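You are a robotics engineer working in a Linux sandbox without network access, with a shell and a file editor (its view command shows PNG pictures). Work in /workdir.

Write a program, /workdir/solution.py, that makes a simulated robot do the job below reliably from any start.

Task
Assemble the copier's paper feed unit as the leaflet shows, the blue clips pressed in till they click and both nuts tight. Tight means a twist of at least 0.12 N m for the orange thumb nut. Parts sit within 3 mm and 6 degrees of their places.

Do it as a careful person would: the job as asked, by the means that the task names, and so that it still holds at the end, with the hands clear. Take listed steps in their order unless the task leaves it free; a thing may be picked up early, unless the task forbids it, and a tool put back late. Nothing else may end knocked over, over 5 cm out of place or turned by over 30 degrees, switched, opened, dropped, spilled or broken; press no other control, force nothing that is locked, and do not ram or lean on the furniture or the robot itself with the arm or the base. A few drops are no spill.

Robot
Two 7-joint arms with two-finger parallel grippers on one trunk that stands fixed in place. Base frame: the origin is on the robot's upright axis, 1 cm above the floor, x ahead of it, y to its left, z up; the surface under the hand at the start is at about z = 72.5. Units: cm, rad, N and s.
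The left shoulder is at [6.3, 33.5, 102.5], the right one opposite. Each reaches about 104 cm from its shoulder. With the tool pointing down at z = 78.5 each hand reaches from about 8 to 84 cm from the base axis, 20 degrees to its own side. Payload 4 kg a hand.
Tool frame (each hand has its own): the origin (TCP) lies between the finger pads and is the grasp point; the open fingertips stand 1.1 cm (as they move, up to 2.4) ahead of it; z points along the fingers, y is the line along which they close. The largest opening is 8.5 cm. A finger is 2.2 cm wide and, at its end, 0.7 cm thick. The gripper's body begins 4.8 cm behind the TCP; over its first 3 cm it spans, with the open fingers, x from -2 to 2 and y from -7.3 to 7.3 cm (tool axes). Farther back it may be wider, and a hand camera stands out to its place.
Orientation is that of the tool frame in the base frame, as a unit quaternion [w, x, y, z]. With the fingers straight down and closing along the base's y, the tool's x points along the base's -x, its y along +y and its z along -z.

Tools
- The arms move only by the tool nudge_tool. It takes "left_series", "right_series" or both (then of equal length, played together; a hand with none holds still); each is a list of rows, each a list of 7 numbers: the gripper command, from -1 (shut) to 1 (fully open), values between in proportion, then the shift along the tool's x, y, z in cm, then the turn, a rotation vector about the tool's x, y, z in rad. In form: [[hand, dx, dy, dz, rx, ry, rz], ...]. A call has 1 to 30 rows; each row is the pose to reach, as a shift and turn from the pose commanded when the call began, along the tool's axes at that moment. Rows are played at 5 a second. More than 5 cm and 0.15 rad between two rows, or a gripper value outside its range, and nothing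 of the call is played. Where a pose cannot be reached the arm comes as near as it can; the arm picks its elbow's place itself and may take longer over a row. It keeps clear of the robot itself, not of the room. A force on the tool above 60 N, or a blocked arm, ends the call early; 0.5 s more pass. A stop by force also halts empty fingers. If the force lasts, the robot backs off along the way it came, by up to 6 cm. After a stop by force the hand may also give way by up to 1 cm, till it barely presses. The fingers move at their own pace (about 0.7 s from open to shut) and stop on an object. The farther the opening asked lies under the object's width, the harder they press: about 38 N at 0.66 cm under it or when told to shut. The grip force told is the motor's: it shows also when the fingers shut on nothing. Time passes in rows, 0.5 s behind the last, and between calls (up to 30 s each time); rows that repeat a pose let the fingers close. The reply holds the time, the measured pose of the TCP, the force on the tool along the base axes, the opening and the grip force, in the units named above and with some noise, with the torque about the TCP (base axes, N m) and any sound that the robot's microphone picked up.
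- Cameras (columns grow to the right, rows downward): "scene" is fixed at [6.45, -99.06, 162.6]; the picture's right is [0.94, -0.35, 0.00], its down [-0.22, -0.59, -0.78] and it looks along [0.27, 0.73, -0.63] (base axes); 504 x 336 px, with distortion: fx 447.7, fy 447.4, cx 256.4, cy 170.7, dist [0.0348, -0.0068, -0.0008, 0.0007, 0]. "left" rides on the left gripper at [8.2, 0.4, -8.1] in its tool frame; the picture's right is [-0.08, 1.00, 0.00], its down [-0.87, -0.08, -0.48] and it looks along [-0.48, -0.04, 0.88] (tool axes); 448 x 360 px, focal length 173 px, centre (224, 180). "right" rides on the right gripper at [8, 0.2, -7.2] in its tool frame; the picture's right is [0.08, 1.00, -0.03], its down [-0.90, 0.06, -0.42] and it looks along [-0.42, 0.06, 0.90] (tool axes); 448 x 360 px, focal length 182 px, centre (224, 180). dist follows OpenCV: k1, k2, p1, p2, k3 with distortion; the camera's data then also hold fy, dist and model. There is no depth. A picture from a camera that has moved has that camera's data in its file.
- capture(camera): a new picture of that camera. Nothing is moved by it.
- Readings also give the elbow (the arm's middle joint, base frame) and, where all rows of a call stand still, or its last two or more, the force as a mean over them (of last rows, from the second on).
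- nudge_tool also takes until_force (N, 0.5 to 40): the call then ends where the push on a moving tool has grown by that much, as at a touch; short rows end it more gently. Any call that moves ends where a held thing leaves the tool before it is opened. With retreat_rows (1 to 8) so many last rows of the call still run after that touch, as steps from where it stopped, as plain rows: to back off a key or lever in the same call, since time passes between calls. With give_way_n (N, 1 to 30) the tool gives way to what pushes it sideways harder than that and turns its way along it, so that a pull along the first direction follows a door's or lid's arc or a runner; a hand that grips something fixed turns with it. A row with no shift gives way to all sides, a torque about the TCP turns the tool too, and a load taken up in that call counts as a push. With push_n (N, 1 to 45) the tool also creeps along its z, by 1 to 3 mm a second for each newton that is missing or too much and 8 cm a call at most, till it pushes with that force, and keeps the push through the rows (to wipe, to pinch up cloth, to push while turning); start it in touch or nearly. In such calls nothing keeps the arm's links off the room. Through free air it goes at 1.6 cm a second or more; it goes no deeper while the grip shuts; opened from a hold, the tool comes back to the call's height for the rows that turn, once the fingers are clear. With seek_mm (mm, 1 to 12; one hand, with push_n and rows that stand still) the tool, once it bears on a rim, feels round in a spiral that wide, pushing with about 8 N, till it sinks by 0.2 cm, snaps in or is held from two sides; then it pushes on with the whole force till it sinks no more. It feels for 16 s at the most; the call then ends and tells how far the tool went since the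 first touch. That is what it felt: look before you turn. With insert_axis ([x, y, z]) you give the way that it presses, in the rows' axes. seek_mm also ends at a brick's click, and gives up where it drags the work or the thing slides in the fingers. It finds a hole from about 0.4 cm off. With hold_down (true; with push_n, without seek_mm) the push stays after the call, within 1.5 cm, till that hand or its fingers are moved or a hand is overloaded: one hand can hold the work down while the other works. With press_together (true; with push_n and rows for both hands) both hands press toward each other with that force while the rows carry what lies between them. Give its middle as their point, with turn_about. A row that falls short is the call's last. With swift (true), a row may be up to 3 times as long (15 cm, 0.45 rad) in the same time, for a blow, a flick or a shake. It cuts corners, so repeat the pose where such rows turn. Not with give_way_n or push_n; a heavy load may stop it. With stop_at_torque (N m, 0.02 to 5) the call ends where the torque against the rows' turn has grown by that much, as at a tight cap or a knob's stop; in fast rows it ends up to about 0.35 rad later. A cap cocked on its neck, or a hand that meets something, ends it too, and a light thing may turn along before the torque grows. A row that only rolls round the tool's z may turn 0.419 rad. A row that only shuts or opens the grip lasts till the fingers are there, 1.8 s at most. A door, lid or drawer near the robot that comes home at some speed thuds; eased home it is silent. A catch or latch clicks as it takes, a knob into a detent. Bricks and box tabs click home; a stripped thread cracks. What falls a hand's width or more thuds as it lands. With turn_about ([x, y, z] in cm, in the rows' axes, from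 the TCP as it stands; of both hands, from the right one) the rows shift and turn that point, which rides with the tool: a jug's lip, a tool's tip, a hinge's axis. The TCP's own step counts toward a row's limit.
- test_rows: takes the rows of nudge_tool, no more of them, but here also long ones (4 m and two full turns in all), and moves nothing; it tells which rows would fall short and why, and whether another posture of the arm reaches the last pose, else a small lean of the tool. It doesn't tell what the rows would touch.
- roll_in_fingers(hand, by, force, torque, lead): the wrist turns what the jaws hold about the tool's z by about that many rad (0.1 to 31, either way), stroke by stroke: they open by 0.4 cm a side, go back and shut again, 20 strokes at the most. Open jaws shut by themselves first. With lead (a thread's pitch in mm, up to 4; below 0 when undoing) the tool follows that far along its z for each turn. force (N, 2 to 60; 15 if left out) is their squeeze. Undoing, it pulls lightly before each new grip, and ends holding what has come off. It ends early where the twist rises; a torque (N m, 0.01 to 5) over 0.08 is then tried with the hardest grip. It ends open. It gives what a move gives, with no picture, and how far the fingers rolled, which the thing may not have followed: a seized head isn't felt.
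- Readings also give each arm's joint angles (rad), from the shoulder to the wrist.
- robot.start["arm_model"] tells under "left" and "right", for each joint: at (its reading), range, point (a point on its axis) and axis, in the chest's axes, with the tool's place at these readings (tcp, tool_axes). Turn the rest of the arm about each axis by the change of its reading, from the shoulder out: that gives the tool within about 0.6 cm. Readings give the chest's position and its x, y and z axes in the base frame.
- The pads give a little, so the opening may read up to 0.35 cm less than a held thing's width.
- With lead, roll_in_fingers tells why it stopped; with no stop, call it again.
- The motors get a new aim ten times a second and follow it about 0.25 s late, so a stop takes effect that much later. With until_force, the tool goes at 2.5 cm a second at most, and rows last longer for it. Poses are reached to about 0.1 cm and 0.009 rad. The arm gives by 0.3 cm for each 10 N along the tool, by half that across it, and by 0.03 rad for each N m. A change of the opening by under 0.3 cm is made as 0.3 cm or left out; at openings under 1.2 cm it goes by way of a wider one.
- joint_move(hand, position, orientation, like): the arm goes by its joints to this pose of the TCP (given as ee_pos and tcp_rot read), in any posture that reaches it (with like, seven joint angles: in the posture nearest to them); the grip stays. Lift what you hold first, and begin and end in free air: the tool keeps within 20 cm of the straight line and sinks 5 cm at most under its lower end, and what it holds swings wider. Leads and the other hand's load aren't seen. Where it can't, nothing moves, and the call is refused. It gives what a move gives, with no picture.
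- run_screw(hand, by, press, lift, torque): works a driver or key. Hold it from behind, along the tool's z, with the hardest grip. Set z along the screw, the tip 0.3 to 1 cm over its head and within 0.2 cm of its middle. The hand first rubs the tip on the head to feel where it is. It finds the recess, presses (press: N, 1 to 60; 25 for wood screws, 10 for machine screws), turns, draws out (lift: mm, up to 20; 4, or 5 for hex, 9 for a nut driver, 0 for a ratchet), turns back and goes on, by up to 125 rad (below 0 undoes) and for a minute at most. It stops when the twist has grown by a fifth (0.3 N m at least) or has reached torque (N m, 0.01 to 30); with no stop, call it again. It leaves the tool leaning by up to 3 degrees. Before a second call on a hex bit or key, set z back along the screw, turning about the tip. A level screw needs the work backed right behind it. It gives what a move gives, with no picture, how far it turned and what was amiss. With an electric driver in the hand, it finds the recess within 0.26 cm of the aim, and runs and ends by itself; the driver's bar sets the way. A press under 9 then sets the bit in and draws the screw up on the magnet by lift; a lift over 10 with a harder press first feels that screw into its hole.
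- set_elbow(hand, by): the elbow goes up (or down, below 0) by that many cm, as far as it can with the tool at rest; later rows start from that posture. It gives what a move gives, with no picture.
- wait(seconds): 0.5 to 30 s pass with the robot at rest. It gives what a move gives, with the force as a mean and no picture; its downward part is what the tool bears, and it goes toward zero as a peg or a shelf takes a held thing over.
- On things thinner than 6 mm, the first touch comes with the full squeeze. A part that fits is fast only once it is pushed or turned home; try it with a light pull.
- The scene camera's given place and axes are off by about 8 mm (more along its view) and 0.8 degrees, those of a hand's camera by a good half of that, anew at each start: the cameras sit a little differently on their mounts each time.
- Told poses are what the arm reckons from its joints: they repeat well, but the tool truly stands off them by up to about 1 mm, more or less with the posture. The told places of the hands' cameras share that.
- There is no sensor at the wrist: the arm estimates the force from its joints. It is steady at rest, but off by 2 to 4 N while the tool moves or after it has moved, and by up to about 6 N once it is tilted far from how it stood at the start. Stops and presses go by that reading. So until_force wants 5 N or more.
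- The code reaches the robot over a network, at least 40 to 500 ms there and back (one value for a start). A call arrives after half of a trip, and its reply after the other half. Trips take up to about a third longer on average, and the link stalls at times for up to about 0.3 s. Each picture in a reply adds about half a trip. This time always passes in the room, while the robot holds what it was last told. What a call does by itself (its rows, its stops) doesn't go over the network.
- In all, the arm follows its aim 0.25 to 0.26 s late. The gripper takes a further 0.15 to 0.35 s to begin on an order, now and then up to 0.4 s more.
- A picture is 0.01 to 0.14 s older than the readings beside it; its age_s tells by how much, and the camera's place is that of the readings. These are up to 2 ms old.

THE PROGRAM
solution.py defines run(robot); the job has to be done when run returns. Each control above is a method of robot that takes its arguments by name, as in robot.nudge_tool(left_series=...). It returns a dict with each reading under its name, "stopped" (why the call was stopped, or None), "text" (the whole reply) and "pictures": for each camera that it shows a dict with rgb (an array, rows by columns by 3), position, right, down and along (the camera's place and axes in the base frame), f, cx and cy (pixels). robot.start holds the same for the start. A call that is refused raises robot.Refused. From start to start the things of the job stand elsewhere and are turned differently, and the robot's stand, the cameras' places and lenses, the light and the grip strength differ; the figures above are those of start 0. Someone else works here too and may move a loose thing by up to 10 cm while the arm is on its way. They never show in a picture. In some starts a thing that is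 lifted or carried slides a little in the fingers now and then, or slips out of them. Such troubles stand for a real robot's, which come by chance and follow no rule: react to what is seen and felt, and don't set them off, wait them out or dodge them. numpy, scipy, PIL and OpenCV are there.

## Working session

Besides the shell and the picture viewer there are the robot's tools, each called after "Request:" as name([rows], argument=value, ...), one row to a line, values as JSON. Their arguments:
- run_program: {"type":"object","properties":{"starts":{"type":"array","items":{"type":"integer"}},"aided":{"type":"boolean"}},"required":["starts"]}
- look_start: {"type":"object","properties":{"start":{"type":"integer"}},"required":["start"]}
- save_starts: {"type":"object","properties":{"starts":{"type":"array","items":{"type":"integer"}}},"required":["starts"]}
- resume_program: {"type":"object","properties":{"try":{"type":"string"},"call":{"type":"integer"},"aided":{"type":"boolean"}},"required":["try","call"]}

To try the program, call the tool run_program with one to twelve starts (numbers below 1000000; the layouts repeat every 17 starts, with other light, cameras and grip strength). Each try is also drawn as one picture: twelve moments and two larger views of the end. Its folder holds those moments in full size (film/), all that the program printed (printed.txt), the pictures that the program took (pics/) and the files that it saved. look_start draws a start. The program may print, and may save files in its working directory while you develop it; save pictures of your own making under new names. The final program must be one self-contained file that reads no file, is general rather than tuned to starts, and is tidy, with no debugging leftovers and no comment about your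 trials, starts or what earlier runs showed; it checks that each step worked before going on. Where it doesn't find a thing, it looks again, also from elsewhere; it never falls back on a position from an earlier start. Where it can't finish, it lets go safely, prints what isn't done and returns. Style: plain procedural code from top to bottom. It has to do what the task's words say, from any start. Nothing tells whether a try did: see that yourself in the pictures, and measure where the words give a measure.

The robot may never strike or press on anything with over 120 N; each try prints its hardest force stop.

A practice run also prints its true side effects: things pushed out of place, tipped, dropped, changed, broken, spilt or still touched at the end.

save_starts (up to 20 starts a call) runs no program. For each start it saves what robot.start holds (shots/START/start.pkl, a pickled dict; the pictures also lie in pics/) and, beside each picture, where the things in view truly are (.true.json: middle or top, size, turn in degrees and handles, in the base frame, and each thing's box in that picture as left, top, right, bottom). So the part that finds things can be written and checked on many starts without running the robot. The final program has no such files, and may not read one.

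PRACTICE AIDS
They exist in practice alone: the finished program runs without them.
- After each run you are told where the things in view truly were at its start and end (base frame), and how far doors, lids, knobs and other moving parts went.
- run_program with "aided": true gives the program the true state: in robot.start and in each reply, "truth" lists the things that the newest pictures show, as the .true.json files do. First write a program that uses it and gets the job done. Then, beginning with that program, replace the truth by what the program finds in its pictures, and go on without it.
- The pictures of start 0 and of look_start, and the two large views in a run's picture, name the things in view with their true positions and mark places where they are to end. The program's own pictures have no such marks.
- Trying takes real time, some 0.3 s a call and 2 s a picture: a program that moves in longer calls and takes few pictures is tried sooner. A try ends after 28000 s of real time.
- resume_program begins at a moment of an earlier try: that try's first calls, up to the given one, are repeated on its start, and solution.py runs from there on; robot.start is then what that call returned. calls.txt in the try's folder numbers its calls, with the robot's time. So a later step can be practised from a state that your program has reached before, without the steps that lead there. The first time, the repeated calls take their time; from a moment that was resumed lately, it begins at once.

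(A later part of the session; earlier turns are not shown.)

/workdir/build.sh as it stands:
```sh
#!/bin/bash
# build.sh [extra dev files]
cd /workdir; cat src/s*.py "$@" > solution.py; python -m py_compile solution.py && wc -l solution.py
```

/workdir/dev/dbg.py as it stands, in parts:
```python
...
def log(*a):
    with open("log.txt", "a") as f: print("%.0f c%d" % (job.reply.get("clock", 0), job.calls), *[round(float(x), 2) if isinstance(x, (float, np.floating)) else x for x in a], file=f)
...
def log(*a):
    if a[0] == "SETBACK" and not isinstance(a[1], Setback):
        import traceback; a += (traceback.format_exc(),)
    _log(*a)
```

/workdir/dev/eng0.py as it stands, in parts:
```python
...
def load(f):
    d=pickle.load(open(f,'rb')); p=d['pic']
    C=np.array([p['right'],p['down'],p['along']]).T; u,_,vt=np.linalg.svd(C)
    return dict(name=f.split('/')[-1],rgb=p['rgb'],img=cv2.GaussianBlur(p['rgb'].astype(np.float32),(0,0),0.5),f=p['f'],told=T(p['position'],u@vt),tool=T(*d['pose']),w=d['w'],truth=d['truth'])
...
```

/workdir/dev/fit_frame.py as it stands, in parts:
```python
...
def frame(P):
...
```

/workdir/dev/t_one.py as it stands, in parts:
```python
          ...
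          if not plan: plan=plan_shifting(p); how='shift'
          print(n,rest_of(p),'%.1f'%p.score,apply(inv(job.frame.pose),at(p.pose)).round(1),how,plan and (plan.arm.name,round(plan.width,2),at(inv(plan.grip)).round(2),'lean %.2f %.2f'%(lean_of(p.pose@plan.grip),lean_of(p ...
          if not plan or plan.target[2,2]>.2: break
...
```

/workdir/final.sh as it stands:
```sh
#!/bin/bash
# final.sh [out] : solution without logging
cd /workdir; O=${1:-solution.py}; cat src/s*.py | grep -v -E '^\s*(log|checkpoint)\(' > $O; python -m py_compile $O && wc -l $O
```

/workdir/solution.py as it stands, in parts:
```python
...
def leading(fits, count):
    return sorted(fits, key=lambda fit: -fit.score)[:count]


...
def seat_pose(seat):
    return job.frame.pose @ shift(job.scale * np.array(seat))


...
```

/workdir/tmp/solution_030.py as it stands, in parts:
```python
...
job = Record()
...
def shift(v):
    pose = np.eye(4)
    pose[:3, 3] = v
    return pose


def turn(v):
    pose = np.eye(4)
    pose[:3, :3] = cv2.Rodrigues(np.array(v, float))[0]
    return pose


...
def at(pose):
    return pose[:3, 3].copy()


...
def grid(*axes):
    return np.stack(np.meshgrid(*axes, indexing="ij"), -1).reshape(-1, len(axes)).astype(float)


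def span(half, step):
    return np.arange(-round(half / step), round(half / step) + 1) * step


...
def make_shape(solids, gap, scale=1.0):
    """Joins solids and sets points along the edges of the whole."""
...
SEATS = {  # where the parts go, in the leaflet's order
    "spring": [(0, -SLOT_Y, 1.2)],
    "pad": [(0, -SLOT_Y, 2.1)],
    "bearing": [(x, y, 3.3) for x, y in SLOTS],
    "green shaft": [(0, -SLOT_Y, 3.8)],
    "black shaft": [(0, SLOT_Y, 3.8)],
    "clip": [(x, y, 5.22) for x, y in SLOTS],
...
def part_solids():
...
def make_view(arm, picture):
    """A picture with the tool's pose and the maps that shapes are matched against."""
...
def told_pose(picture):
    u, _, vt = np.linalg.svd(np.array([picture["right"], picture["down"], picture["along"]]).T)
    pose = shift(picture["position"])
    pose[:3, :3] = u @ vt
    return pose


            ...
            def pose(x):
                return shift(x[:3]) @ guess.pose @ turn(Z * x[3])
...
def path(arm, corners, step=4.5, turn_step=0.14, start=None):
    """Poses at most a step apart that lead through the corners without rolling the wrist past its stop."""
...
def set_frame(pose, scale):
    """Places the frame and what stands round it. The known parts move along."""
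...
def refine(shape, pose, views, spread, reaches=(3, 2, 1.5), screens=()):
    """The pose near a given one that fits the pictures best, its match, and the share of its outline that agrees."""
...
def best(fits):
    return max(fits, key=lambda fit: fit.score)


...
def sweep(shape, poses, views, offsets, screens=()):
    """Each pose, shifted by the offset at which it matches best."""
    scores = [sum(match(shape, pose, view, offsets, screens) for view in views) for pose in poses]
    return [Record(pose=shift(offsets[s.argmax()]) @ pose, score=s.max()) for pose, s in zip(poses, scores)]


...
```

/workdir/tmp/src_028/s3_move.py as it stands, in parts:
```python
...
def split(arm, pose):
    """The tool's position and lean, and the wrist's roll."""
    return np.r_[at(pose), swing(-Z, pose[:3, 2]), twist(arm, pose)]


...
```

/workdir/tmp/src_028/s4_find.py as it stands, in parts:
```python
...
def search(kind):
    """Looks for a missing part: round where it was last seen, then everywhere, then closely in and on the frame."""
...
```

View /workdir/tmp/a.png

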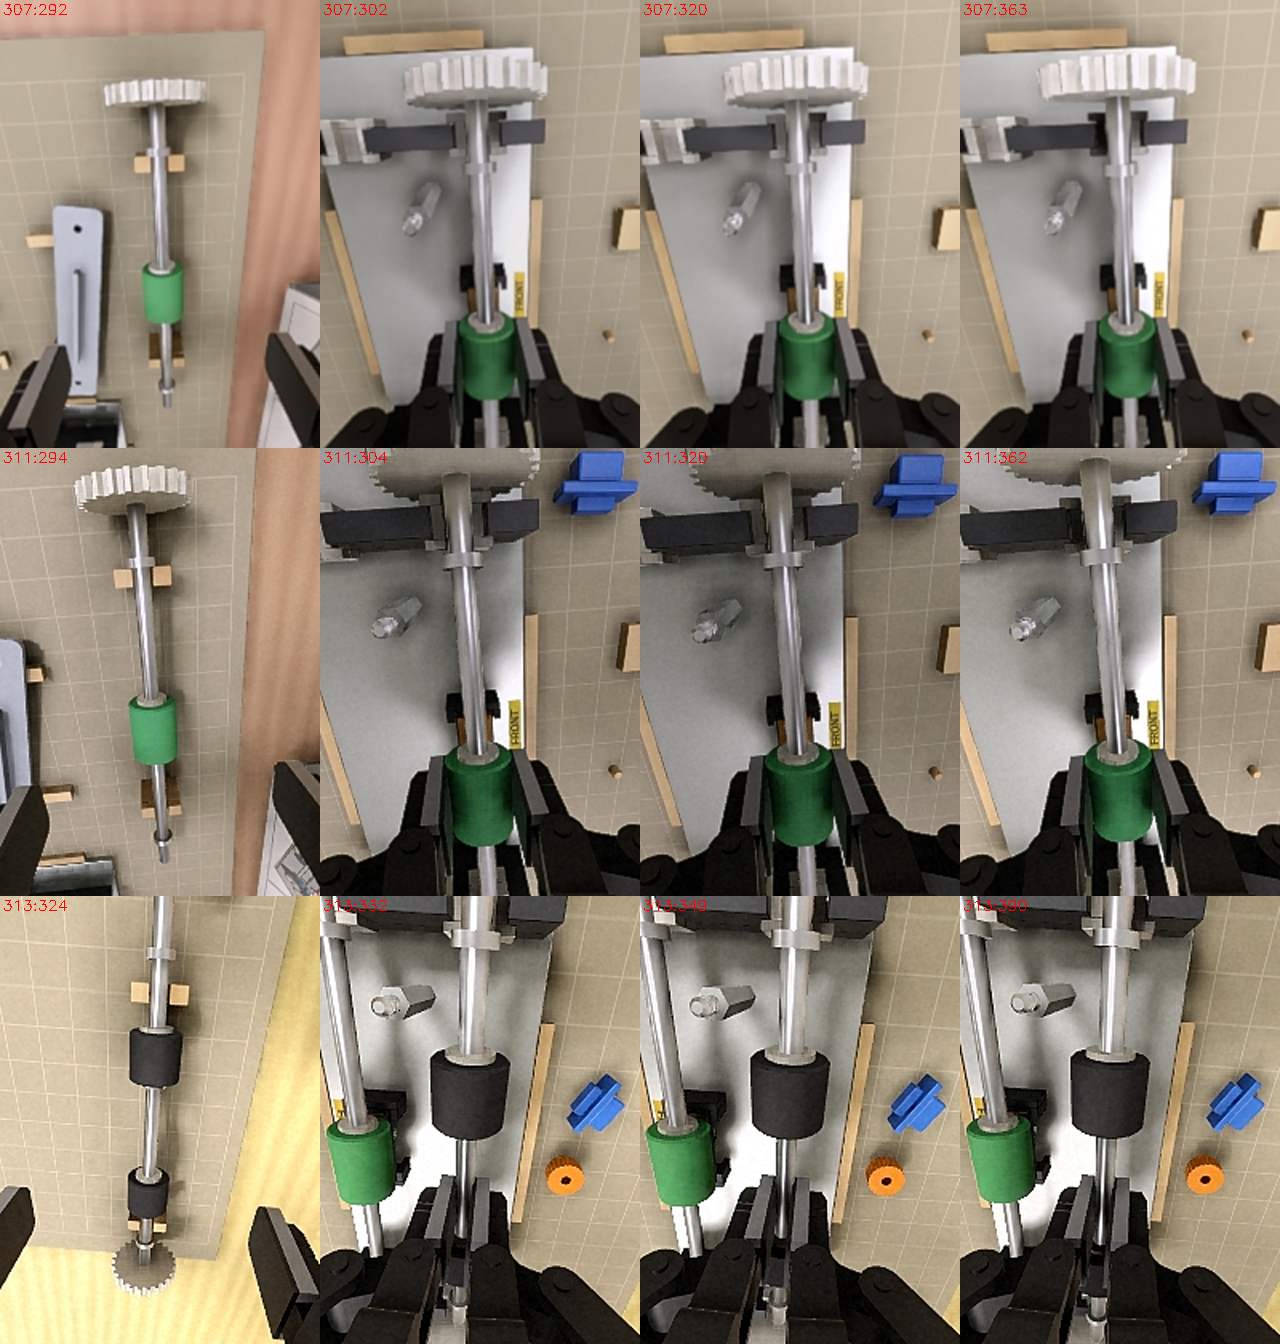

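```bash
cd /workdir && cat > dev/t_shaft.py <<'E'
import sys, glob, json, numpy as np, cv2
sys.path.insert(0,'/workdir/tmp')
import solution_030 as S
from solution_030 import *
np.set_printoptions(precision=2,suppress=True)
cases=[(307,(45.7,-8.1,77.4,-88),0.955,'green shaft',(300,302,317,320,361,363)),(311,(46.15,10.95,77.7,-88),0.963,'green shaft',(302,304,317,320,360,362)),(313,(48.6,2.15,77.7,-95),0.93,'black shaft',(330,332,347,349,388,390))]
for s,(x,y,z,yaw),sc,kind,ns in cases:
    job.parts=[]; set_frame(shift([x,y,z-3.35*sc])@turn(Z*np.radians(yaw)),sc)
    shape=make_shape(part_solids()[kind],0.25,sc)
    for k,n in enumerate(ns):
        f=glob.glob(f'/workdir/runs/030_start{s}/pics/{n}_*t.json')[0]; p=json.load(open(f)); p['rgb']=cv2.imread(f[:-4]+'png')[...,::-1]
        mount=told_pose(dict(position=[8.1,0.3,-7.7],right=[0,1,0],down=[-.89,0,-.45],along=[-.45,0,.89]))
        arm=Record(name='a',offset=np.zeros(3),told_mount=mount,mount=mount,balance=np.ones(3,np.float32))
        job.reply={'a_gripper_width':2.5 if 'green' in kind else 0.8}
        v=make_view(arm,p)
        fr=sweep(job.frame.shape,[job.frame.pose],[v],grid(*[span(1,0.1)]*3))[0]
        fr=refine(job.frame.shape,fr.pose,[v],[0.3]*3+[0.01]*3,(4,3,2,1.5))
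        seat=fr.pose@shift(sc*np.array(SEATS[kind][0]))
        g=best(sweep(shape,[shift(Z*(1.5+(k%2==0)))@seat@turn(Y*a) for a in span(0.12,0.02)],[v],grid(span(.3,0.1),span(.3,0.1),span(.6,0.1))))
        r=refine(shape,g.pose,[v],[0.3]*3+[0.05]*3,(4,3,2,1.5,1.5)); d=inv(seat)@r.pose
        print(s,n,'mid',at(d),'gear end higher by %.2f, sideways %.2f'%(9.5*d[2,0],9.5*d[1,0]),'agree %.2f frame %.2f'%(r.agree,fr.agree))
E
python dev/t_shaft.py; grep -h -A14 "plan fit" runs/028_start21[2-5]/log.txt | grep -A12 -E "grip (2\.[345]|0\.[678])" | grep -E "hold|lowered|ring|grip" | cut -c1-230 | head -50
```

```text
307 300 mid [-0.01  0.18  3.28] gear end higher by 0.28, sideways -0.14 agree 0.34 frame 0.37
307 302 mid [0.1  0.05 1.1 ] gear end higher by -0.66, sideways -0.16 agree 0.57 frame 0.28
307 317 mid [-0.36 -0.02  2.23] gear end higher by -0.58, sideways -0.04 agree 0.48 frame 0.50
307 320 mid [-0.17  0.04  0.92] gear end higher by -0.83, sideways -0.21 agree 0.54 frame 0.25
307 361 mid [ 0.15 -0.09  1.79] gear end higher by -0.43, sideways -0.12 agree 0.40 frame 0.32
307 363 mid [-0.15  0.    0.98] gear end higher by -0.24, sideways 0.02 agree 0.52 frame 0.47
311 302 mid [-0.04 -0.11  2.88] gear end higher by -0.22, sideways -0.02 agree 0.36 frame 0.29
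311 304 mid [-0.08 -0.22  2.04] gear end higher by -0.91, sideways -0.03 agree 0.42 frame 0.24
311 317 mid [-0.09  0.02  3.15] gear end higher by 1.09, sideways 0.01 agree 0.33 frame 0.28
311 320 mid [-0.5   0.34  1.83] gear end higher by -0.94, sideways 0.09 agree 0.59 frame 0.28
311 360 mid [-0.26 -0.15  3.24] gear end higher by -0.56, sideways 0.03 agree 0.58 frame 0.31
311 362 mid [0.21 0.33 1.63] gear end higher by -0.72, sideways 0.07 agree 0.47 frame 0.29
313 330 mid [0.02 0.1  2.72] gear end higher by 0.50, sideways 0.05 agree 0.67 frame 0.54
313 332 mid [-0.4   0.12  1.32] gear end higher by -0.76, sideways 0.07 agree 0.69 frame 0.38
313 347 mid [0.22 0.41 2.61] gear end higher by 0.95, sideways 0.27 agree 0.57 frame 0.33
313 349 mid [ 0.39 -0.02  1.89] gear end higher by 1.06, sideways -0.04 agree 0.60 frame 0.32
313 388 mid [0.05 0.02 2.58] gear end higher by 0.08, sideways -0.01 agree 0.67 frame 0.51
313 390 mid [ 0.33 -0.1   1.28] gear end higher by 1.20, sideways 0.13 agree 0.50 frame 0.35
596 c388 grip 2.43 2.47 39.8
607 c392 hold 107 ([-0.04, 0.0, 0.01], -0.0, 10.0, 0.54) ([-0.04, -0.0, 0.06], -0.01, 11.3, 0.6)  T[0.1, -0.0, 0.0] t10
609 c394 hold 108 ([-0.03, -0.01, 0.02], -0.0, 13.4, 0.62) ([-0.02, -0.01, 0.05], -0.01, 13.4, 0.63)  T[0.0, -0.1, 0.0] t10
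613 c396 lowered [0.012 0.015 0.775]
616 c397 ring 0.06 [ 0.022 -0.015  0.705] [-0.4 -0.5  3.5]
619 c398 ring 0.1 [0.062 0.005 0.465] [ 0.1 -0.2  0.2]
622 c400 lowered [0.062 0.005 0.025]
649 c416 grip 0.72 0.76 40.2
654 c419 hold 113 ([0.01, -0.0, -0.01], 0.0, 13.1, 0.79) ([0.01, -0.0, -0.04], 0.0, 13.4, 0.77)  T[-0.0, -0.0, 0.0] t9
656 c421 hold 114 ([0.0, 0.0, -0.01], -0.0, 12.7, 0.76) ([0.0, 0.0, -0.02], 0.0, 12.5, 0.79)  T[0.0, -0.1, 0.1] t9
661 c423 lowered [ 0.013 -0.004 -0.001]
688 c439 grip 1.71 1.68 36.3
694 c442 hold 119 ([0.01, 0.0, 0.0], -0.0, 6.0, 0.71) ([-0.08, 0.0, 0.13], -0.01, 6.1, 0.65)  T[0.1, 0.1, 0.3] t1
516 c382 grip 2.39 2.4 51.1
525 c386 hold 92 ([0.01, -0.0, -0.01], -0.0, 9.6, 0.63) ([0.01, 0.0, -0.07], -0.0, 10.6, 0.65)  T[-0.0, 0.1, 0.2] t10
526 c388 hold 93 ([0.0, -0.0, -0.01], -0.0, 12.7, 0.59) ([0.0, -0.0, -0.04], -0.0, 13.3, 0.61)  T[0.0, 0.0, 0.2] t10
530 c390 lowered [ 0.039  0.013 -0.23 ]
550 c406 grip 0.71 0.74 64.0
554 c409 hold 98 ([0.0, 0.02, -0.01], 0.0, 12.2, 0.73) ([0.0, 0.01, -0.07], 0.0, 12.3, 0.71)  T[-0.0, 0.1, 0.0] t9
555 c411 hold 99 ([-0.0, -0.0, -0.01], 0.0, 12.4, 0.7) ([-0.0, -0.0, -0.07], -0.0, 12.3, 0.75)  T[0.0, 0.1, 0.1] t9
559 c413 lowered [ 0.066  0.054 -0.073]
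582 c429 grip 2.81 2.79 55.9
590 c433 hold 104 ([-0.02, 0.0, -0.01], 0.0, 7.8, 0.7) ([-0.01, 0.0, -0.03], 0.01, 7.7, 0.73)  T[0.1, 0.0, 0.0] t96
341 c267 grip 2.5 2.48 41.6
346 c270 hold 74 ([0.01, -0.0, -0.01], 0.0, 12.9, 0.65) ([0.01, -0.0, -0.06], 0.0, 12.9, 0.63)  T[-0.0, 0.0, 0.0] t10
347 c272 hold 75 ([0.0, -0.0, -0.01], -0.0, 15.9, 0.59) ([0.0, -0.0, -0.04], -0.0, 15.2, 0.59)  T[-0.0, 0.1, -0.0] t10
351 c274 lowered [ 0.075  0.019 -0.091]
372 c290 grip 0.74 0.77 51.3
376 c293 hold 80 ([-0.02, 0.01, -0.01], -0.0, 11.1, 0.73) ([-0.03, 0.01, -0.03], 0.0, 11.0, 0.71)  T[-0.1, 0.0, -0.1] t9
378 c295 hold 81 ([-0.01, 0.0, -0.0], 0.0, 11.5, 0.74) ([-0.01, 0.0, -0.02], 0.0, 11.2, 0.73)  T[-0.0, 0.0, -0.1] t9
381 c297 lowered [0.043 0.053 0.819]
384 c298 ring 0.06 [0.073 0.063 0.649] [ 1.2  0.8 -2.2]
387 c300 lowered [-0.007  0.043  0.019]
453 c289 grip 2.48 2.48 79.6
459 c292 hold 80 ([0.0, 0.01, 0.01], 0.0, 14.4, 0.65) ([0.01, 0.01, 0.06], 0.0, 14.4, 0.68)  T[0.1, 0.0, 0.0] t9
461 c294 hold 81 ([0.0, -0.01, 0.01], 0.0, 13.2, 0.62) ([0.02, -0.0, 0.05], -0.0, 14.7, 0.7)  T[0.0, 0.0, -0.0] t9
466 c296 lowered [0.023 0.023 0.013]
493 c312 grip 0.76 0.77 82.1
498 c315 hold 86 ([0.01, -0.0, 0.0], -0.0, 9.8, 0.67) ([0.01, -0.0, 0.01], -0.0, 9.8, 0.67)  T[0.0, 0.1, 0.1] t9
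500 c317 hold 87 ([0.0, 0.0, -0.0], 0.0, 9.8, 0.69) ([0.0, 0.0, -0.0], 0.0, 9.9, 0.69)  T[-0.0, 0.0, 0.1] t9
505 c319 lowered [ 0.018 -0.054  0.009]
532 c335 grip 2.88 2.89 80.2
535 c338 hold 92 ([0.01, 0.0, 0.01], 0.0, 8.7, 0.8) ([-0.0, 0.0, 0.04], 0.01, 8.5, 0.8)  T[0.1, 0.1, 0.1] t96
```

```bash
cd /workdir && cat dev/dbg.py && python - <<'E'
import glob,re
for f in sorted(glob.glob('runs/02[3-8]_*/log.txt')):
    L=open(f).read().splitlines(); kind=None; cur=[]
    for l in L:
        m=re.search(r'inspect (green shaft|black shaft|\w+)',l)
        if m:
            if len(cur)>2: print(f[5:-8],kind[:5],' '.join(cur))
            kind=m.group(1); cur=[]
        if kind and 'shaft' in kind:
            m=re.search(r'(lowered|ring [\d.]+) \[([^\]]*)\]',l)
            if m: cur.append(m.group(1)[0]+':%.2f'%float(m.group(2).split()[2]))
            if 'SLID' in l: cur.append('SLID')
E
```

```text
import pickle, time
np.set_printoptions(suppress=True, linewidth=170, precision=3)
job.count = 0
job.tag = ""
def log(*a):
    with open("log.txt", "a") as f: print("%.0f c%d" % (job.reply.get("clock", 0), job.calls), *[round(float(x), 2) if isinstance(x, (float, np.floating)) else x for x in a], file=f)
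def snap(arm):
    r = job.robot.capture(camera=arm.name)
    job.count += 1
    job.truth = r.get("truth") or []
    pickle.dump(dict(pic=r["pictures"][arm.name], truth=job.truth, tag=job.tag, reply={k: v for k, v in job.reply.items() if k not in ("pictures", "truth")},
                     arm={k: v for k, v in vars(arm).items() if k not in ("held", "shapes")}, frame=(job.frame.pose, job.scale),
                     held=arm.held and {k: v for k, v in vars(arm.held).items() if k not in ("shape", "views")},
                     parts=[{k: v for k, v in vars(p).items() if k not in ("shape", "views")} for p in job.parts]), open("v%03d.pkl" % job.count, "wb"))
    v = make_view(arm, r["pictures"][arm.name]); v.n = job.count
    return v
job.calls = 0
class Counted:
    def __init__(self, robot): self.r = robot; self.start = robot.start; self.Refused = robot.Refused
    def __getattr__(self, name):
        def f(**kw):
            job.calls += 1
            r = getattr(self.r, name)(**kw)
            if name in ("nudge_tool", "roll_in_fingers", "wait", "joint_move"):
                h = kw.get("hand") or ("left" if "left_series" in kw else "right")
                opts = {k: v for k, v in kw.items() if "series" not in k}
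                extra = {k: v for k, v in r.items() if v and not k.startswith(("left_", "right_", "chest")) and "joints allow" not in k and k not in ("text", "clock", "pictures", "truth") and not k.startswith("stopped ")}
                if "as was asked" in extra.get("stopped", ""): extra["stopped"] = "touch"
                with open("moves.txt", "a") as o:
                    print(job.calls, r.get("clock"), h[0], name[:5], len(kw.get(h + "_series", [])), opts or "", np.round(apply(inv(job.frame.pose), r[h + "_ee_pos"]), 2), "F", r[h + "_wrist_force"], "w", r[h + "_gripper_width"], r[h + "_gripper_force"], "q", np.round(r[h + "_joint angles"], 1).tolist(), "E", round(r[h + "_elbow"][2]), extra or "", file=o)
            elif name == "test_rows" and "fall short" in r["text"]:
                with open("moves.txt", "a") as o: print(job.calls, "test", r["text"][:170], file=o)
            return r
        return f

def checkpoint(tag):
    job.tag = tag
    log("==", tag, "cpu", round(time.process_time()))
NAMES={'pad spring':'spring','cork separation pad':'pad','white bearing':'bearing','green pick roller shaft':'green shaft','black transport roller shaft':'black shaft','paper guide':'guide','blue bearing clip':'clip','orange thumb nut':'nut'}
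def truly(p):
    mid = apply(p.pose, (p.shape.low + p.shape.high) / 2)
    ts = [t for t in job.truth if NAMES.get(t["name"]) == p.kind]
    if not ts: return "T?"
    t = min(ts, key=lambda t: norm(t["centre"] - mid))
    return "T%s t%d" % ((t["centre"] - mid).round(1).tolist(), t["tilt"])
_survey, _run = survey, run
def survey():
    tag, job.tag = job.tag, "survey"; _survey(); job.tag = tag
def run(robot):
    _run(Counted(robot))
    log("END", [k for k in SEATS if open_seats(k)])
    if "extra" in globals(): extra()
def peek(arm):
    snap(arm)
    return [(t["name"][:6], np.round(apply(inv(job.frame.pose), t["centre"]), 1).tolist(), int(t["yaw"]), int(t["tilt"])) for t in job.truth if ("nut" in t["name"] and norm(t["centre"] - at(arm.pose)) < 6) or "guide" in t["name"]]
_log = log
def log(*a):
    if a[0] == "SETBACK" and not isinstance(a[1], Setback):
        import traceback; a += (traceback.format_exc(),)
    _log(*a)
023_start11 black l:0.81 r:0.80 r:0.81 r:0.81 r:0.79 r:0.79 r:0.80 l:0.08
023_start7 green l:0.74 r:0.74 r:0.73 r:0.72 r:0.59 l:0.00
024_start105 green l:0.55 r:0.40 l:0.01
025_start116 green l:0.70 r:0.54 l:0.04
026_start114 black l:0.46 r:0.41 r:0.42 r:0.41 r:0.41 r:0.23 l:-0.00
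027_start205 black l:0.76 r:0.59 l:0.03
027_start208 black l:0.65 r:0.49 l:0.03
027_start211 black l:0.70 r:0.64 r:0.65 r:0.63 r:0.46 l:-0.03
028_start207 black l:0.69 r:0.51 l:0.02
028_start212 green l:0.78 r:0.70 r:0.47 l:0.03
028_start214 black l:0.82 r:0.65 l:0.02
028_start216 green l:0.79 r:0.77 r:0.78 r:0.76 r:0.59 l:0.10
```

```bash
cd /workdir && cat > dev/x9.py <<'E'

_open_seats = open_seats
def open_seats(kind):
    return [] if kind in ("clip", "guide", "nut") else _open_seats(kind)
E
./build.sh dev/dbg.py dev/x9.py
```

```text
1758 solution.py
```

Request:
run_program(starts=[307,311,313], aided=true)

```text
start 307: the program ran to its end; ended at 423 s after 305 calls; force stops 0; side effects: none; picture: runs/031_start307/film.png
truly, at the start (base frame, cm): pad spring middle [36.5, -17.2, 74.8], turned 130.0 degrees; cork separation pad middle [35.3, -12.2, 75.2], turned -88.0 degrees; white bearing middle [32.6, -19.0, 75.1], turned -55.0 degrees; white bearing middle [56.7, 1.0, 75.1], turned -129.0 degrees; white bearing middle [28.9, -4.4, 75.1], turned 69.0 degrees; white bearing middle [57.2, -13.5, 75.1], turned -85.0 degrees; green pick roller shaft middle [53.8, 17.4, 76.9], turned 92.0 degrees; black transport roller shaft middle [55.6, -33.8, 76.9], turned -88.0 degrees; paper guide middle [47.9, 14.2, 75.6], turned 83.0 degrees; blue bearing clip middle [26.8, -17.5, 74.3], turned -9.0 degrees; blue bearing clip middle [26.3, 21.7, 74.7], turned 166.0 degrees; blue bearing clip middle [33.5, -38.7, 74.9], turned -52.0 degrees; blue bearing clip middle [30.7, -28.9, 74.9], turned 19.0 degrees; orange thumb nut middle [27.1, -11.9, 74.3], turned -64.0 degrees; orange thumb nut middle [50.7, -36.7, 74.9], turned -13.0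 degrees; feed unit frame middle [45.6, -8.1, 77.4], turned -88.0 degrees
truly, at the end (base frame, cm): cork separation pad middle [43.4, -8.1, 76.2], turned -88.0 degrees; white bearing middle [43.7, -17.2, 77.3], turned -88.0 degrees; white bearing middle [47.7, 1.2, 77.3], turned -88.0 degrees; white bearing middle [43.1, 1.0, 77.3], turned 92.0 degrees; white bearing middle [48.3, -17.0, 77.3], turned -88.0 degrees; green pick roller shaft middle [43.4, -8.5, 77.8], turned -88.0 degrees; black transport roller shaft middle [48.0, -8.4, 77.8], turned -88.0 degrees; paper guide middle [47.9, 14.2, 75.6], turned 83.0 degrees; blue bearing clip middle [26.8, -17.5, 74.3], turned -9.0 degrees; blue bearing clip middle [26.3, 21.7, 74.7], turned 165.0 degrees; blue bearing clip middle [33.5, -38.7, 74.9], turned -52.0 degrees; blue bearing clip middle [30.7, -28.9, 74.9], turned 19.0 degrees; orange thumb nut middle [27.1, -11.9, 74.3], turned -64.0 degrees; orange thumb nut middle [50.7, -36.6, 74.9], turned -13.0 degrees
The feed unit is assembled.

start 311: the program ran to its end; ended at 495 s after 329 calls; force stops 0; side effects: none; picture: runs/031_start311/film.png
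truly, at the start (base frame, cm): pad spring middle [37.2, 17.1, 75.1], turned 10.0 degrees; cork separation pad middle [35.7, 6.8, 75.6], turned -88.0 degrees; white bearing middle [55.1, 19.1, 75.4], turned -178.0 degrees; white bearing middle [31.8, 3.6, 75.4], turned 140.0 degrees; white bearing middle [32.0, -16.6, 75.4], turned -78.0 degrees; white bearing middle [54.8, 8.1, 75.4], turned -123.0 degrees; green pick roller shaft middle [54.4, 36.6, 77.2], turned 92.0 degrees; black transport roller shaft middle [56.0, -15.0, 77.2], turned -88.0 degrees; paper guide middle [45.1, 33.4, 75.6], turned 80.0 degrees; blue bearing clip middle [25.6, 31.1, 74.8], turned -126.0 degrees; blue bearing clip middle [31.0, 27.5, 75.2], turned 85.0 degrees; blue bearing clip middle [30.1, 18.2, 75.2], turned 164.0 degrees; blue bearing clip middle [38.7, 0.2, 75.2], turned -91.0 degrees; orange thumb nut middle [48.7, -22.6, 75.2], turned -165.0 degrees; orange thumb nut middle [38.2, -9.1, 75.2], turned -7.0 degrees; feed unit frame middle [46.1, 11.0, 77.7], turned -88.0 degrees
truly, at the end (base frame, cm): cork separation pad middle [43.8, 10.9, 76.5], turned -88.0 degrees; white bearing middle [48.1, 20.2, 77.7], turned -88.0 degrees; white bearing middle [44.1, 1.7, 77.7], turned 92.0 degrees; white bearing middle [43.6, 20.0, 77.7], turned -88.0 degrees; white bearing middle [48.7, 1.9, 77.7], turned -88.0 degrees; green pick roller shaft middle [43.9, 10.5, 78.1], turned -88.0 degrees; black transport roller shaft middle [48.4, 10.5, 78.1], turned -88.0 degrees; paper guide middle [45.1, 33.4, 75.6], turned 80.0 degrees; blue bearing clip middle [25.6, 31.1, 74.8], turned -126.0 degrees; blue bearing clip middle [31.0, 27.5, 75.2], turned 85.0 degrees; blue bearing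 clip middle [30.1, 18.2, 75.2], turned 164.0 degrees; blue bearing clip middle [38.7, 0.2, 75.2], turned -91.0 degrees; orange thumb nut middle [48.7, -22.6, 75.2], turned -165.0 degrees; orange thumb nut middle [38.2, -9.1, 75.2], turned -7.0 degrees
Setback: the black shaft slipped.
The feed unit is assembled.

start 313: the program ran to its end; ended at 411 s after 295 calls; force stops 0; side effects: none; picture: runs/031_start313/film.png
truly, at the start (base frame, cm): pad spring middle [37.2, -6.5, 75.1], turned 131.0 degrees; cork separation pad middle [38.1, -0.7, 75.6], turned -95.0 degrees; white bearing middle [31.8, 27.2, 74.9], turned -149.0 degrees; white bearing middle [30.4, 16.8, 74.9], turned 6.0 degrees; white bearing middle [33.0, -16.8, 75.4], turned -120.0 degrees; white bearing middle [47.0, -31.8, 75.4], turned -43.0 degrees; green pick roller shaft middle [59.4, 25.8, 77.2], turned -95.0 degrees; black transport roller shaft middle [55.2, -23.8, 77.2], turned -95.0 degrees; paper guide middle [52.4, 24.7, 76.0], turned -95.0 degrees; blue bearing clip middle [67.7, 29.1, 74.7], turned -6.0 degrees; blue bearing clip middle [56.7, 3.7, 75.2], turned -35.0 degrees; blue bearing clip middle [47.7, 17.9, 75.2], turned -57.0 degrees; blue bearing clip middle [33.0, 12.7, 75.2], turned -170.0 degrees; orange thumb nut middle [55.6, -0.1, 75.3], turned 37.0 degrees; orange thumb nut middle [58.0, -12.0, 75.3], turned 112.0 degrees; feed unit frame middle [48.6, 2.2, 77.7], turned -95.0 degrees
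truly, at the end (base frame, cm): cork separation pad middle [46.5, 2.4, 76.5], turned -95.0 degrees; white bearing middle [47.2, 11.2, 77.6], turned -95.0 degrees; white bearing middle [51.6, 10.8, 77.6], turned 85.0 degrees; white bearing middle [50.2, -6.8, 77.6], turned -95.0 degrees; white bearing middle [45.7, -6.4, 77.6], turned -95.0 degrees; green pick roller shaft middle [46.4, 2.0, 78.1], turned -95.0 degrees; black transport roller shaft middle [50.9, 1.6, 78.1], turned -95.0 degrees; paper guide middle [52.4, 24.7, 76.0], turned -95.0 degrees; blue bearing clip middle [67.7, 29.1, 74.7], turned -6.0 degrees; blue bearing clip middle [56.7, 3.7, 75.2], turned -35.0 degrees; blue bearing clip middle [47.7, 17.9, 75.2], turned -57.0 degrees; blue bearing clip middle [33.0, 12.7, 75.2], turned -170.0 degrees; orange thumb nut middle [55.6, -0.1, 75.3], turned 37.0 degrees; orange thumb nut middle [58.0, -12.0, 75.3], turned 112.0 degrees
The feed unit is assembled.
```

```bash
cd /workdir && ./final.sh && md5sum solution.py && for s in 307 311 313; do echo "== $s"; sed -n '/== green shaft/,$p' runs/031_start$s/log.txt | grep -E "hold|lowered|ring|grip|frame|SETB|inspect" | cut -c1-170; done
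cat > dev/t_shaft.py <<'E'
import sys, glob, json, pickle, numpy as np, cv2
sys.path.insert(0,'/workdir/tmp')
from solution_030 import *
np.set_printoptions(precision=2,suppress=True)
cases=[(307,'green shaft',(300,302,317,320,361,363)),(311,'green shaft',(302,304,317,320,360,362)),(313,'black shaft',(330,332,347,349,388,390))]
for s,kind,ns in cases:
    for f in sorted(glob.glob(f'/workdir/runs/031_start{s}/v*.pkl'))[::-1]:
        d=pickle.load(open(f,'rb'))
        if d['held'] and d['held']['kind']==kind: break
    job.parts=[]; set_frame(*d['frame']); arm=Record(**d['arm']); job.reply=d['reply']
    shape=make_shape(part_solids()[kind],0.25,job.scale); print(s,arm.name,at(arm.in_hand),arm.in_hand[:3,0])
    for k,n in enumerate(ns):
        f=glob.glob(f'/workdir/runs/030_start{s}/pics/{n}_*t.json')[0]; p=json.load(open(f)); p['rgb']=cv2.imread(f[:-4]+'png')[...,::-1]
        v=make_view(arm,p); tool=v.tool; v.tool=np.eye(4)
        gs=leading(sweep(shape,[arm.in_hand@turn(Y*a) for a in span(0.12,0.01)],[v],grid(span(.3,0.05),[0],span(.5,0.05))),4)
        r=best(refine(shape,g.pose,[v],[0.1,0.03,0.1,0.002,0.03,0.01],(3,2,1.5,1.5)) for g in gs); e=inv(arm.in_hand)@r.pose
        firm=refine(shape,arm.in_hand,[v],[0.012]*3+[0.002]*3)
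        w=inv(seat_pose(SEATS[kind][0]))@tool@r.pose
        print(' ',n,'in hand',at(e),'gear up %.2f side %.2f'%(9.5*e[2,0],9.5*e[1,0]),'| seat',at(w),'%.2f %.2f'%(9.5*w[2,0],9.5*w[1,0]),'| %.1f %.2f firm %.1f %.2f'%(r.score,r.agree,firm.score,firm.agree))
E
python dev/t_shaft.py
```

```text
1675 solution.py
1720bb22391747068c6feac50a3278af  solution.py
== 307
339 c255 inspect green shaft 71 ([-24.74, 9.04, 2.76], 0, 0, 9.4, 0.55, 'T[-0.0, -0.1, 0.1] t9')
350 c261 grip 2.45 2.47 60.5
359 c265 hold 73 ([-0.02, 0.0, 0.01], 0.0, 13.4, 0.5) ([-0.02, 0.01, 0.02], 0.01, 13.8, 0.54)  T[0.0, 0.0, 0.1] t9
359 c265 frame [ 0.038 -0.015  0.055 -0.001 -0.    -0.001] [0.93]
361 c267 hold 74 ([-0.01, 0.0, 0.01], 0.0, 12.1, 0.55) ([-0.01, 0.0, 0.0], 0.01, 12.6, 0.59)  T[0.0, 0.0, 0.1] t9
361 c267 frame [ 0.013 -0.008  0.043 -0.001 -0.     0.   ] [0.904]
365 c269 lowered [ 0.048 -0.031  0.013]
376 c279 inspect black shaft 77 ([25.56, 9.04, 2.63], 0, 0, 11.9, 0.66, 'T[0.0, -0.1, 0.2] t9')
387 c285 grip 0.71 0.77 61.4
392 c288 hold 79 ([-0.01, 0.0, 0.0], 0.0, 12.2, 0.8) ([-0.01, 0.0, -0.0], 0.0, 12.4, 0.8)  T[-0.0, -0.0, 0.2] t9
392 c288 frame [-0.082 -0.009 -0.081 -0.     0.    -0.003] [0.781]
393 c290 hold 80 ([-0.01, -0.0, 0.0], 0.0, 9.3, 0.78) ([-0.01, -0.0, -0.0], 0.0, 9.1, 0.78)  T[-0.0, 0.0, 0.2] t9
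393 c290 frame [-0.012 -0.006 -0.023 -0.001  0.    -0.004] [0.787]
397 c292 lowered [ 0.065 -0.023  0.687]
400 c293 ring 0.06 [ 0.075 -0.013  0.637] [1.  0.8 5. ]
402 c294 ring 0.1 [ 0.085 -0.043  0.617] [-0.4 -0.6  4.4]
405 c296 lowered [ 0.075 -0.073  0.607]
407 c297 ring 0.14 [ 0.095 -0.063  0.637] [-3.3 -1.1  5.2]
410 c298 ring 0.18 [ 0.095 -0.053  0.627] [-3.5 -1.   5.5]
413 c299 ring 0.23 [ 0.145 -0.073  0.337] [-2.7 -1.8  1.4]
416 c301 lowered [ 0.085  0.017 -0.013]
== 311
365 c254 inspect green shaft 72 ([-24.93, 9.08, 2.71], 0, 0, 12.5, 0.66, 'T[-0.0, 0.0, 0.0] t9')
376 c260 grip 2.48 2.48 86.4
386 c264 hold 74 ([-0.01, 0.0, 0.01], -0.0, 13.9, 0.68) ([0.01, 0.0, 0.04], -0.0, 14.8, 0.7)  T[0.0, -0.0, -0.0] t9
386 c264 frame [ 0.017  0.004  0.01   0.    -0.    -0.001] [0.971]
388 c266 hold 75 ([0.0, -0.0, 0.01], -0.0, 14.5, 0.63) ([0.01, -0.0, 0.03], -0.0, 15.2, 0.65)  T[0.0, -0.0, -0.1] t9
388 c266 frame [ 0.014 -0.022  0.025 -0.     0.    -0.   ] [0.94]
393 c268 lowered [ 0.051  0.045 -0.026]
406 c278 inspect black shaft 78 ([25.75, 9.15, 2.71], 0, 0, 13.1, 0.7, 'T[-0.0, -0.0, 0.0] t9')
418 c284 grip 0.72 0.77 89.0
422 c286 SETBACK the black shaft slipped
455 c308 inspect black shaft 85 ([16.63, 9.98, 3.31], 0, 0, 14.3, 0.73, 'T[0.0, 0.0, 0.0] t63')
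472 c315 grip 0.72 0.77 88.7
476 c318 hold 87 ([-0.01, -0.0, 0.01], -0.0, 12.7, 0.67) ([-0.01, -0.0, 0.02], -0.0, 12.1, 0.69)  T[-0.0, -0.0, -0.1] t64
476 c318 frame [-0.017  0.003  0.021 -0.     0.    -0.   ] [0.905]
478 c320 hold 88 ([0.0, 0.0, 0.0], -0.0, 14.8, 0.67) ([0.0, 0.0, 0.01], -0.0, 14.6, 0.69)  T[0.0, 0.1, -0.1] t64
478 c320 frame [-0.026 -0.011  0.027  0.     0.     0.   ] [0.894]
482 c322 lowered [0.032 0.004 0.648]
485 c323 ring 0.06 [0.102 0.004 0.508] [-1.3  1.3 -1.5]
488 c325 lowered [ 0.042 -0.016 -0.032]
== 313
346 c255 inspect green shaft 72 ([-24.91, 8.72, 2.65], 0, 0, 8.2, 0.55, 'T[-0.1, -0.0, 0.0] t9')
358 c261 grip 2.37 2.39 77.2
363 c264 hold 74 ([-0.0, 0.0, 0.0], 0.0, 10.7, 0.53) ([0.0, 0.0, 0.01], 0.0, 10.6, 0.54)  T[-0.0, 0.0, 0.1] t10
363 c264 frame [ 0.049  0.031 -0.047 -0.001 -0.    -0.001] [0.787]
365 c266 hold 75 ([-0.0, -0.0, 0.0], 0.0, 10.1, 0.51) ([-0.03, -0.0, 0.12], -0.01, 9.2, 0.59)  T[-0.0, -0.0, 0.0] t10
365 c266 frame [ 0.033  0.049 -0.028 -0.001 -0.    -0.001] [0.752]
369 c268 lowered [ 0.002 -0.027  0.083]
382 c278 inspect black shaft 78 ([24.87, 8.84, 2.72], 0, 0, 13.8, 0.73, 'T[-0.2, -0.0, -0.0] t9')
393 c284 grip 0.72 0.74 78.6
397 c287 hold 80 ([0.02, 0.01, -0.0], 0.0, 11.0, 0.76) ([0.02, 0.01, 0.02], 0.01, 11.3, 0.76)  T[-0.0, -0.1, 0.0] t9
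397 c287 frame [-0.003  0.058  0.035 -0.001  0.     0.   ] [0.873]
399 c289 hold 81 ([0.01, -0.0, -0.01], -0.0, 11.4, 0.8) ([0.01, 0.0, -0.01], 0.0, 11.5, 0.8)  T[-0.1, -0.1, -0.1] t9
399 c289 frame [ 0.016  0.047  0.065 -0.001  0.     0.   ] [0.868]
403 c291 lowered [ 0.052 -0.003  0.051]
307 left [-0.41  0.    1.68] [ 1.  0. -0.]
  300 in hand [-0.17 -0.01 -0.05] gear up 0.05 side 0.04 | seat [-0.16  0.02  2.53] 0.07 0.06 | 14.0 0.65 firm 12.8 0.60
  302 in hand [ 0.01 -0.01  0.07] gear up -0.35 side 0.03 | seat [ 0.03 -0.01  1.58] -0.34 -0.03 | 11.3 0.52 firm 9.4 0.46
  317 in hand [-0.16 -0.01 -0.09] gear up -0.61 side 0.01 | seat [-0.12 -0.01  2.41] -0.63 -0.03 | 14.9 0.59 firm 9.2 0.42
  320 in hand [-0.16 -0.02 -0.07] gear up -0.58 side 0.01 | seat [-0.12 -0.03  1.5 ] -0.61 -0.03 | 16.3 0.68 firm 9.5 0.46
  361 in hand [-0.13 -0.01 -0.14] gear up 0.06 side -0.01 | seat [-0.07  0.01  2.48] 0.11 -0.04 | 13.3 0.56 firm 11.8 0.44
  363 in hand [0.05 0.   0.05] gear up 0.41 side -0.00 | seat [0.06 0.02 1.62] 0.37 0.04 | 14.1 0.46 firm 11.1 0.49
311 left [-0.39  0.    1.6 ] [ 1. -0.  0.]
  302 in hand [-0.   -0.01 -0.03] gear up -0.90 side -0.02 | seat [-0.07  0.04  2.59] -0.87 -0.04 | 13.9 0.70 firm 8.1 0.59
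  304 in hand [-0.   -0.01 -0.05] gear up -0.94 side -0.01 | seat [-0.07 -0.01  1.54] -0.92 -0.03 | 15.7 0.67 firm 7.2 0.53
  317 in hand [-0.   -0.   -0.05] gear up -0.87 side -0.03 | seat [ 0.04 -0.01  2.51] -0.86 0.01 | 14.7 0.71 firm 7.7 0.50
  320 in hand [-0.   -0.01 -0.05] gear up -0.88 side -0.01 | seat [0.02 0.02 1.52] -0.84 -0.04 | 13.9 0.66 firm 8.5 0.55
  360 in hand [ 0.01 -0.   -0.08] gear up 0.06 side -0.00 | seat [ 0.03 -0.03  2.51] 0.10 -0.03 | 14.6 0.73 firm 12.6 0.69
  362 in hand [ 0.01  0.01 -0.08] gear up 0.06 side -0.01 | seat [-0.02  0.02  1.53] 0.06 -0.03 | 16.0 0.66 firm 14.3 0.62
313 right [0.82 0.01 1.51] [-1. -0.  0.]
  330 in hand [-0.07  0.02 -0.11] gear up -0.55 side 0.04 | seat [0.05 0.03 2.29] -0.55 -0.00 | 9.6 0.82 firm 8.0 0.55
  332 in hand [-0.08  0.   -0.12] gear up -0.58 side 0.01 | seat [-0.03 -0.01  1.36] -0.58 -0.02 | 10.1 0.77 firm 8.9 0.60
  347 in hand [-0.07  0.01 -0.11] gear up -0.50 side 0.02 | seat [0.01 0.02 2.25] -0.48 -0.05 | 10.2 0.80 firm 8.5 0.59
  349 in hand [-0.08  0.   -0.18] gear up -0.66 side -0.00 | seat [-0.07 -0.    1.23] -0.65 -0.06 | 10.8 0.89 firm 8.7 0.64
  388 in hand [-0.09  0.    0.05] gear up -0.12 side 0.01 | seat [0.02 0.03 2.57] -0.20 -0.01 | 11.5 0.76 firm 9.3 0.70
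  390 in hand [-0.25  0.01  0.15] gear up -0.28 side -0.02 | seat [-0.15  0.05  1.69] -0.28 -0.04 | 7.0 0.66 firm 9.2 0.75
```

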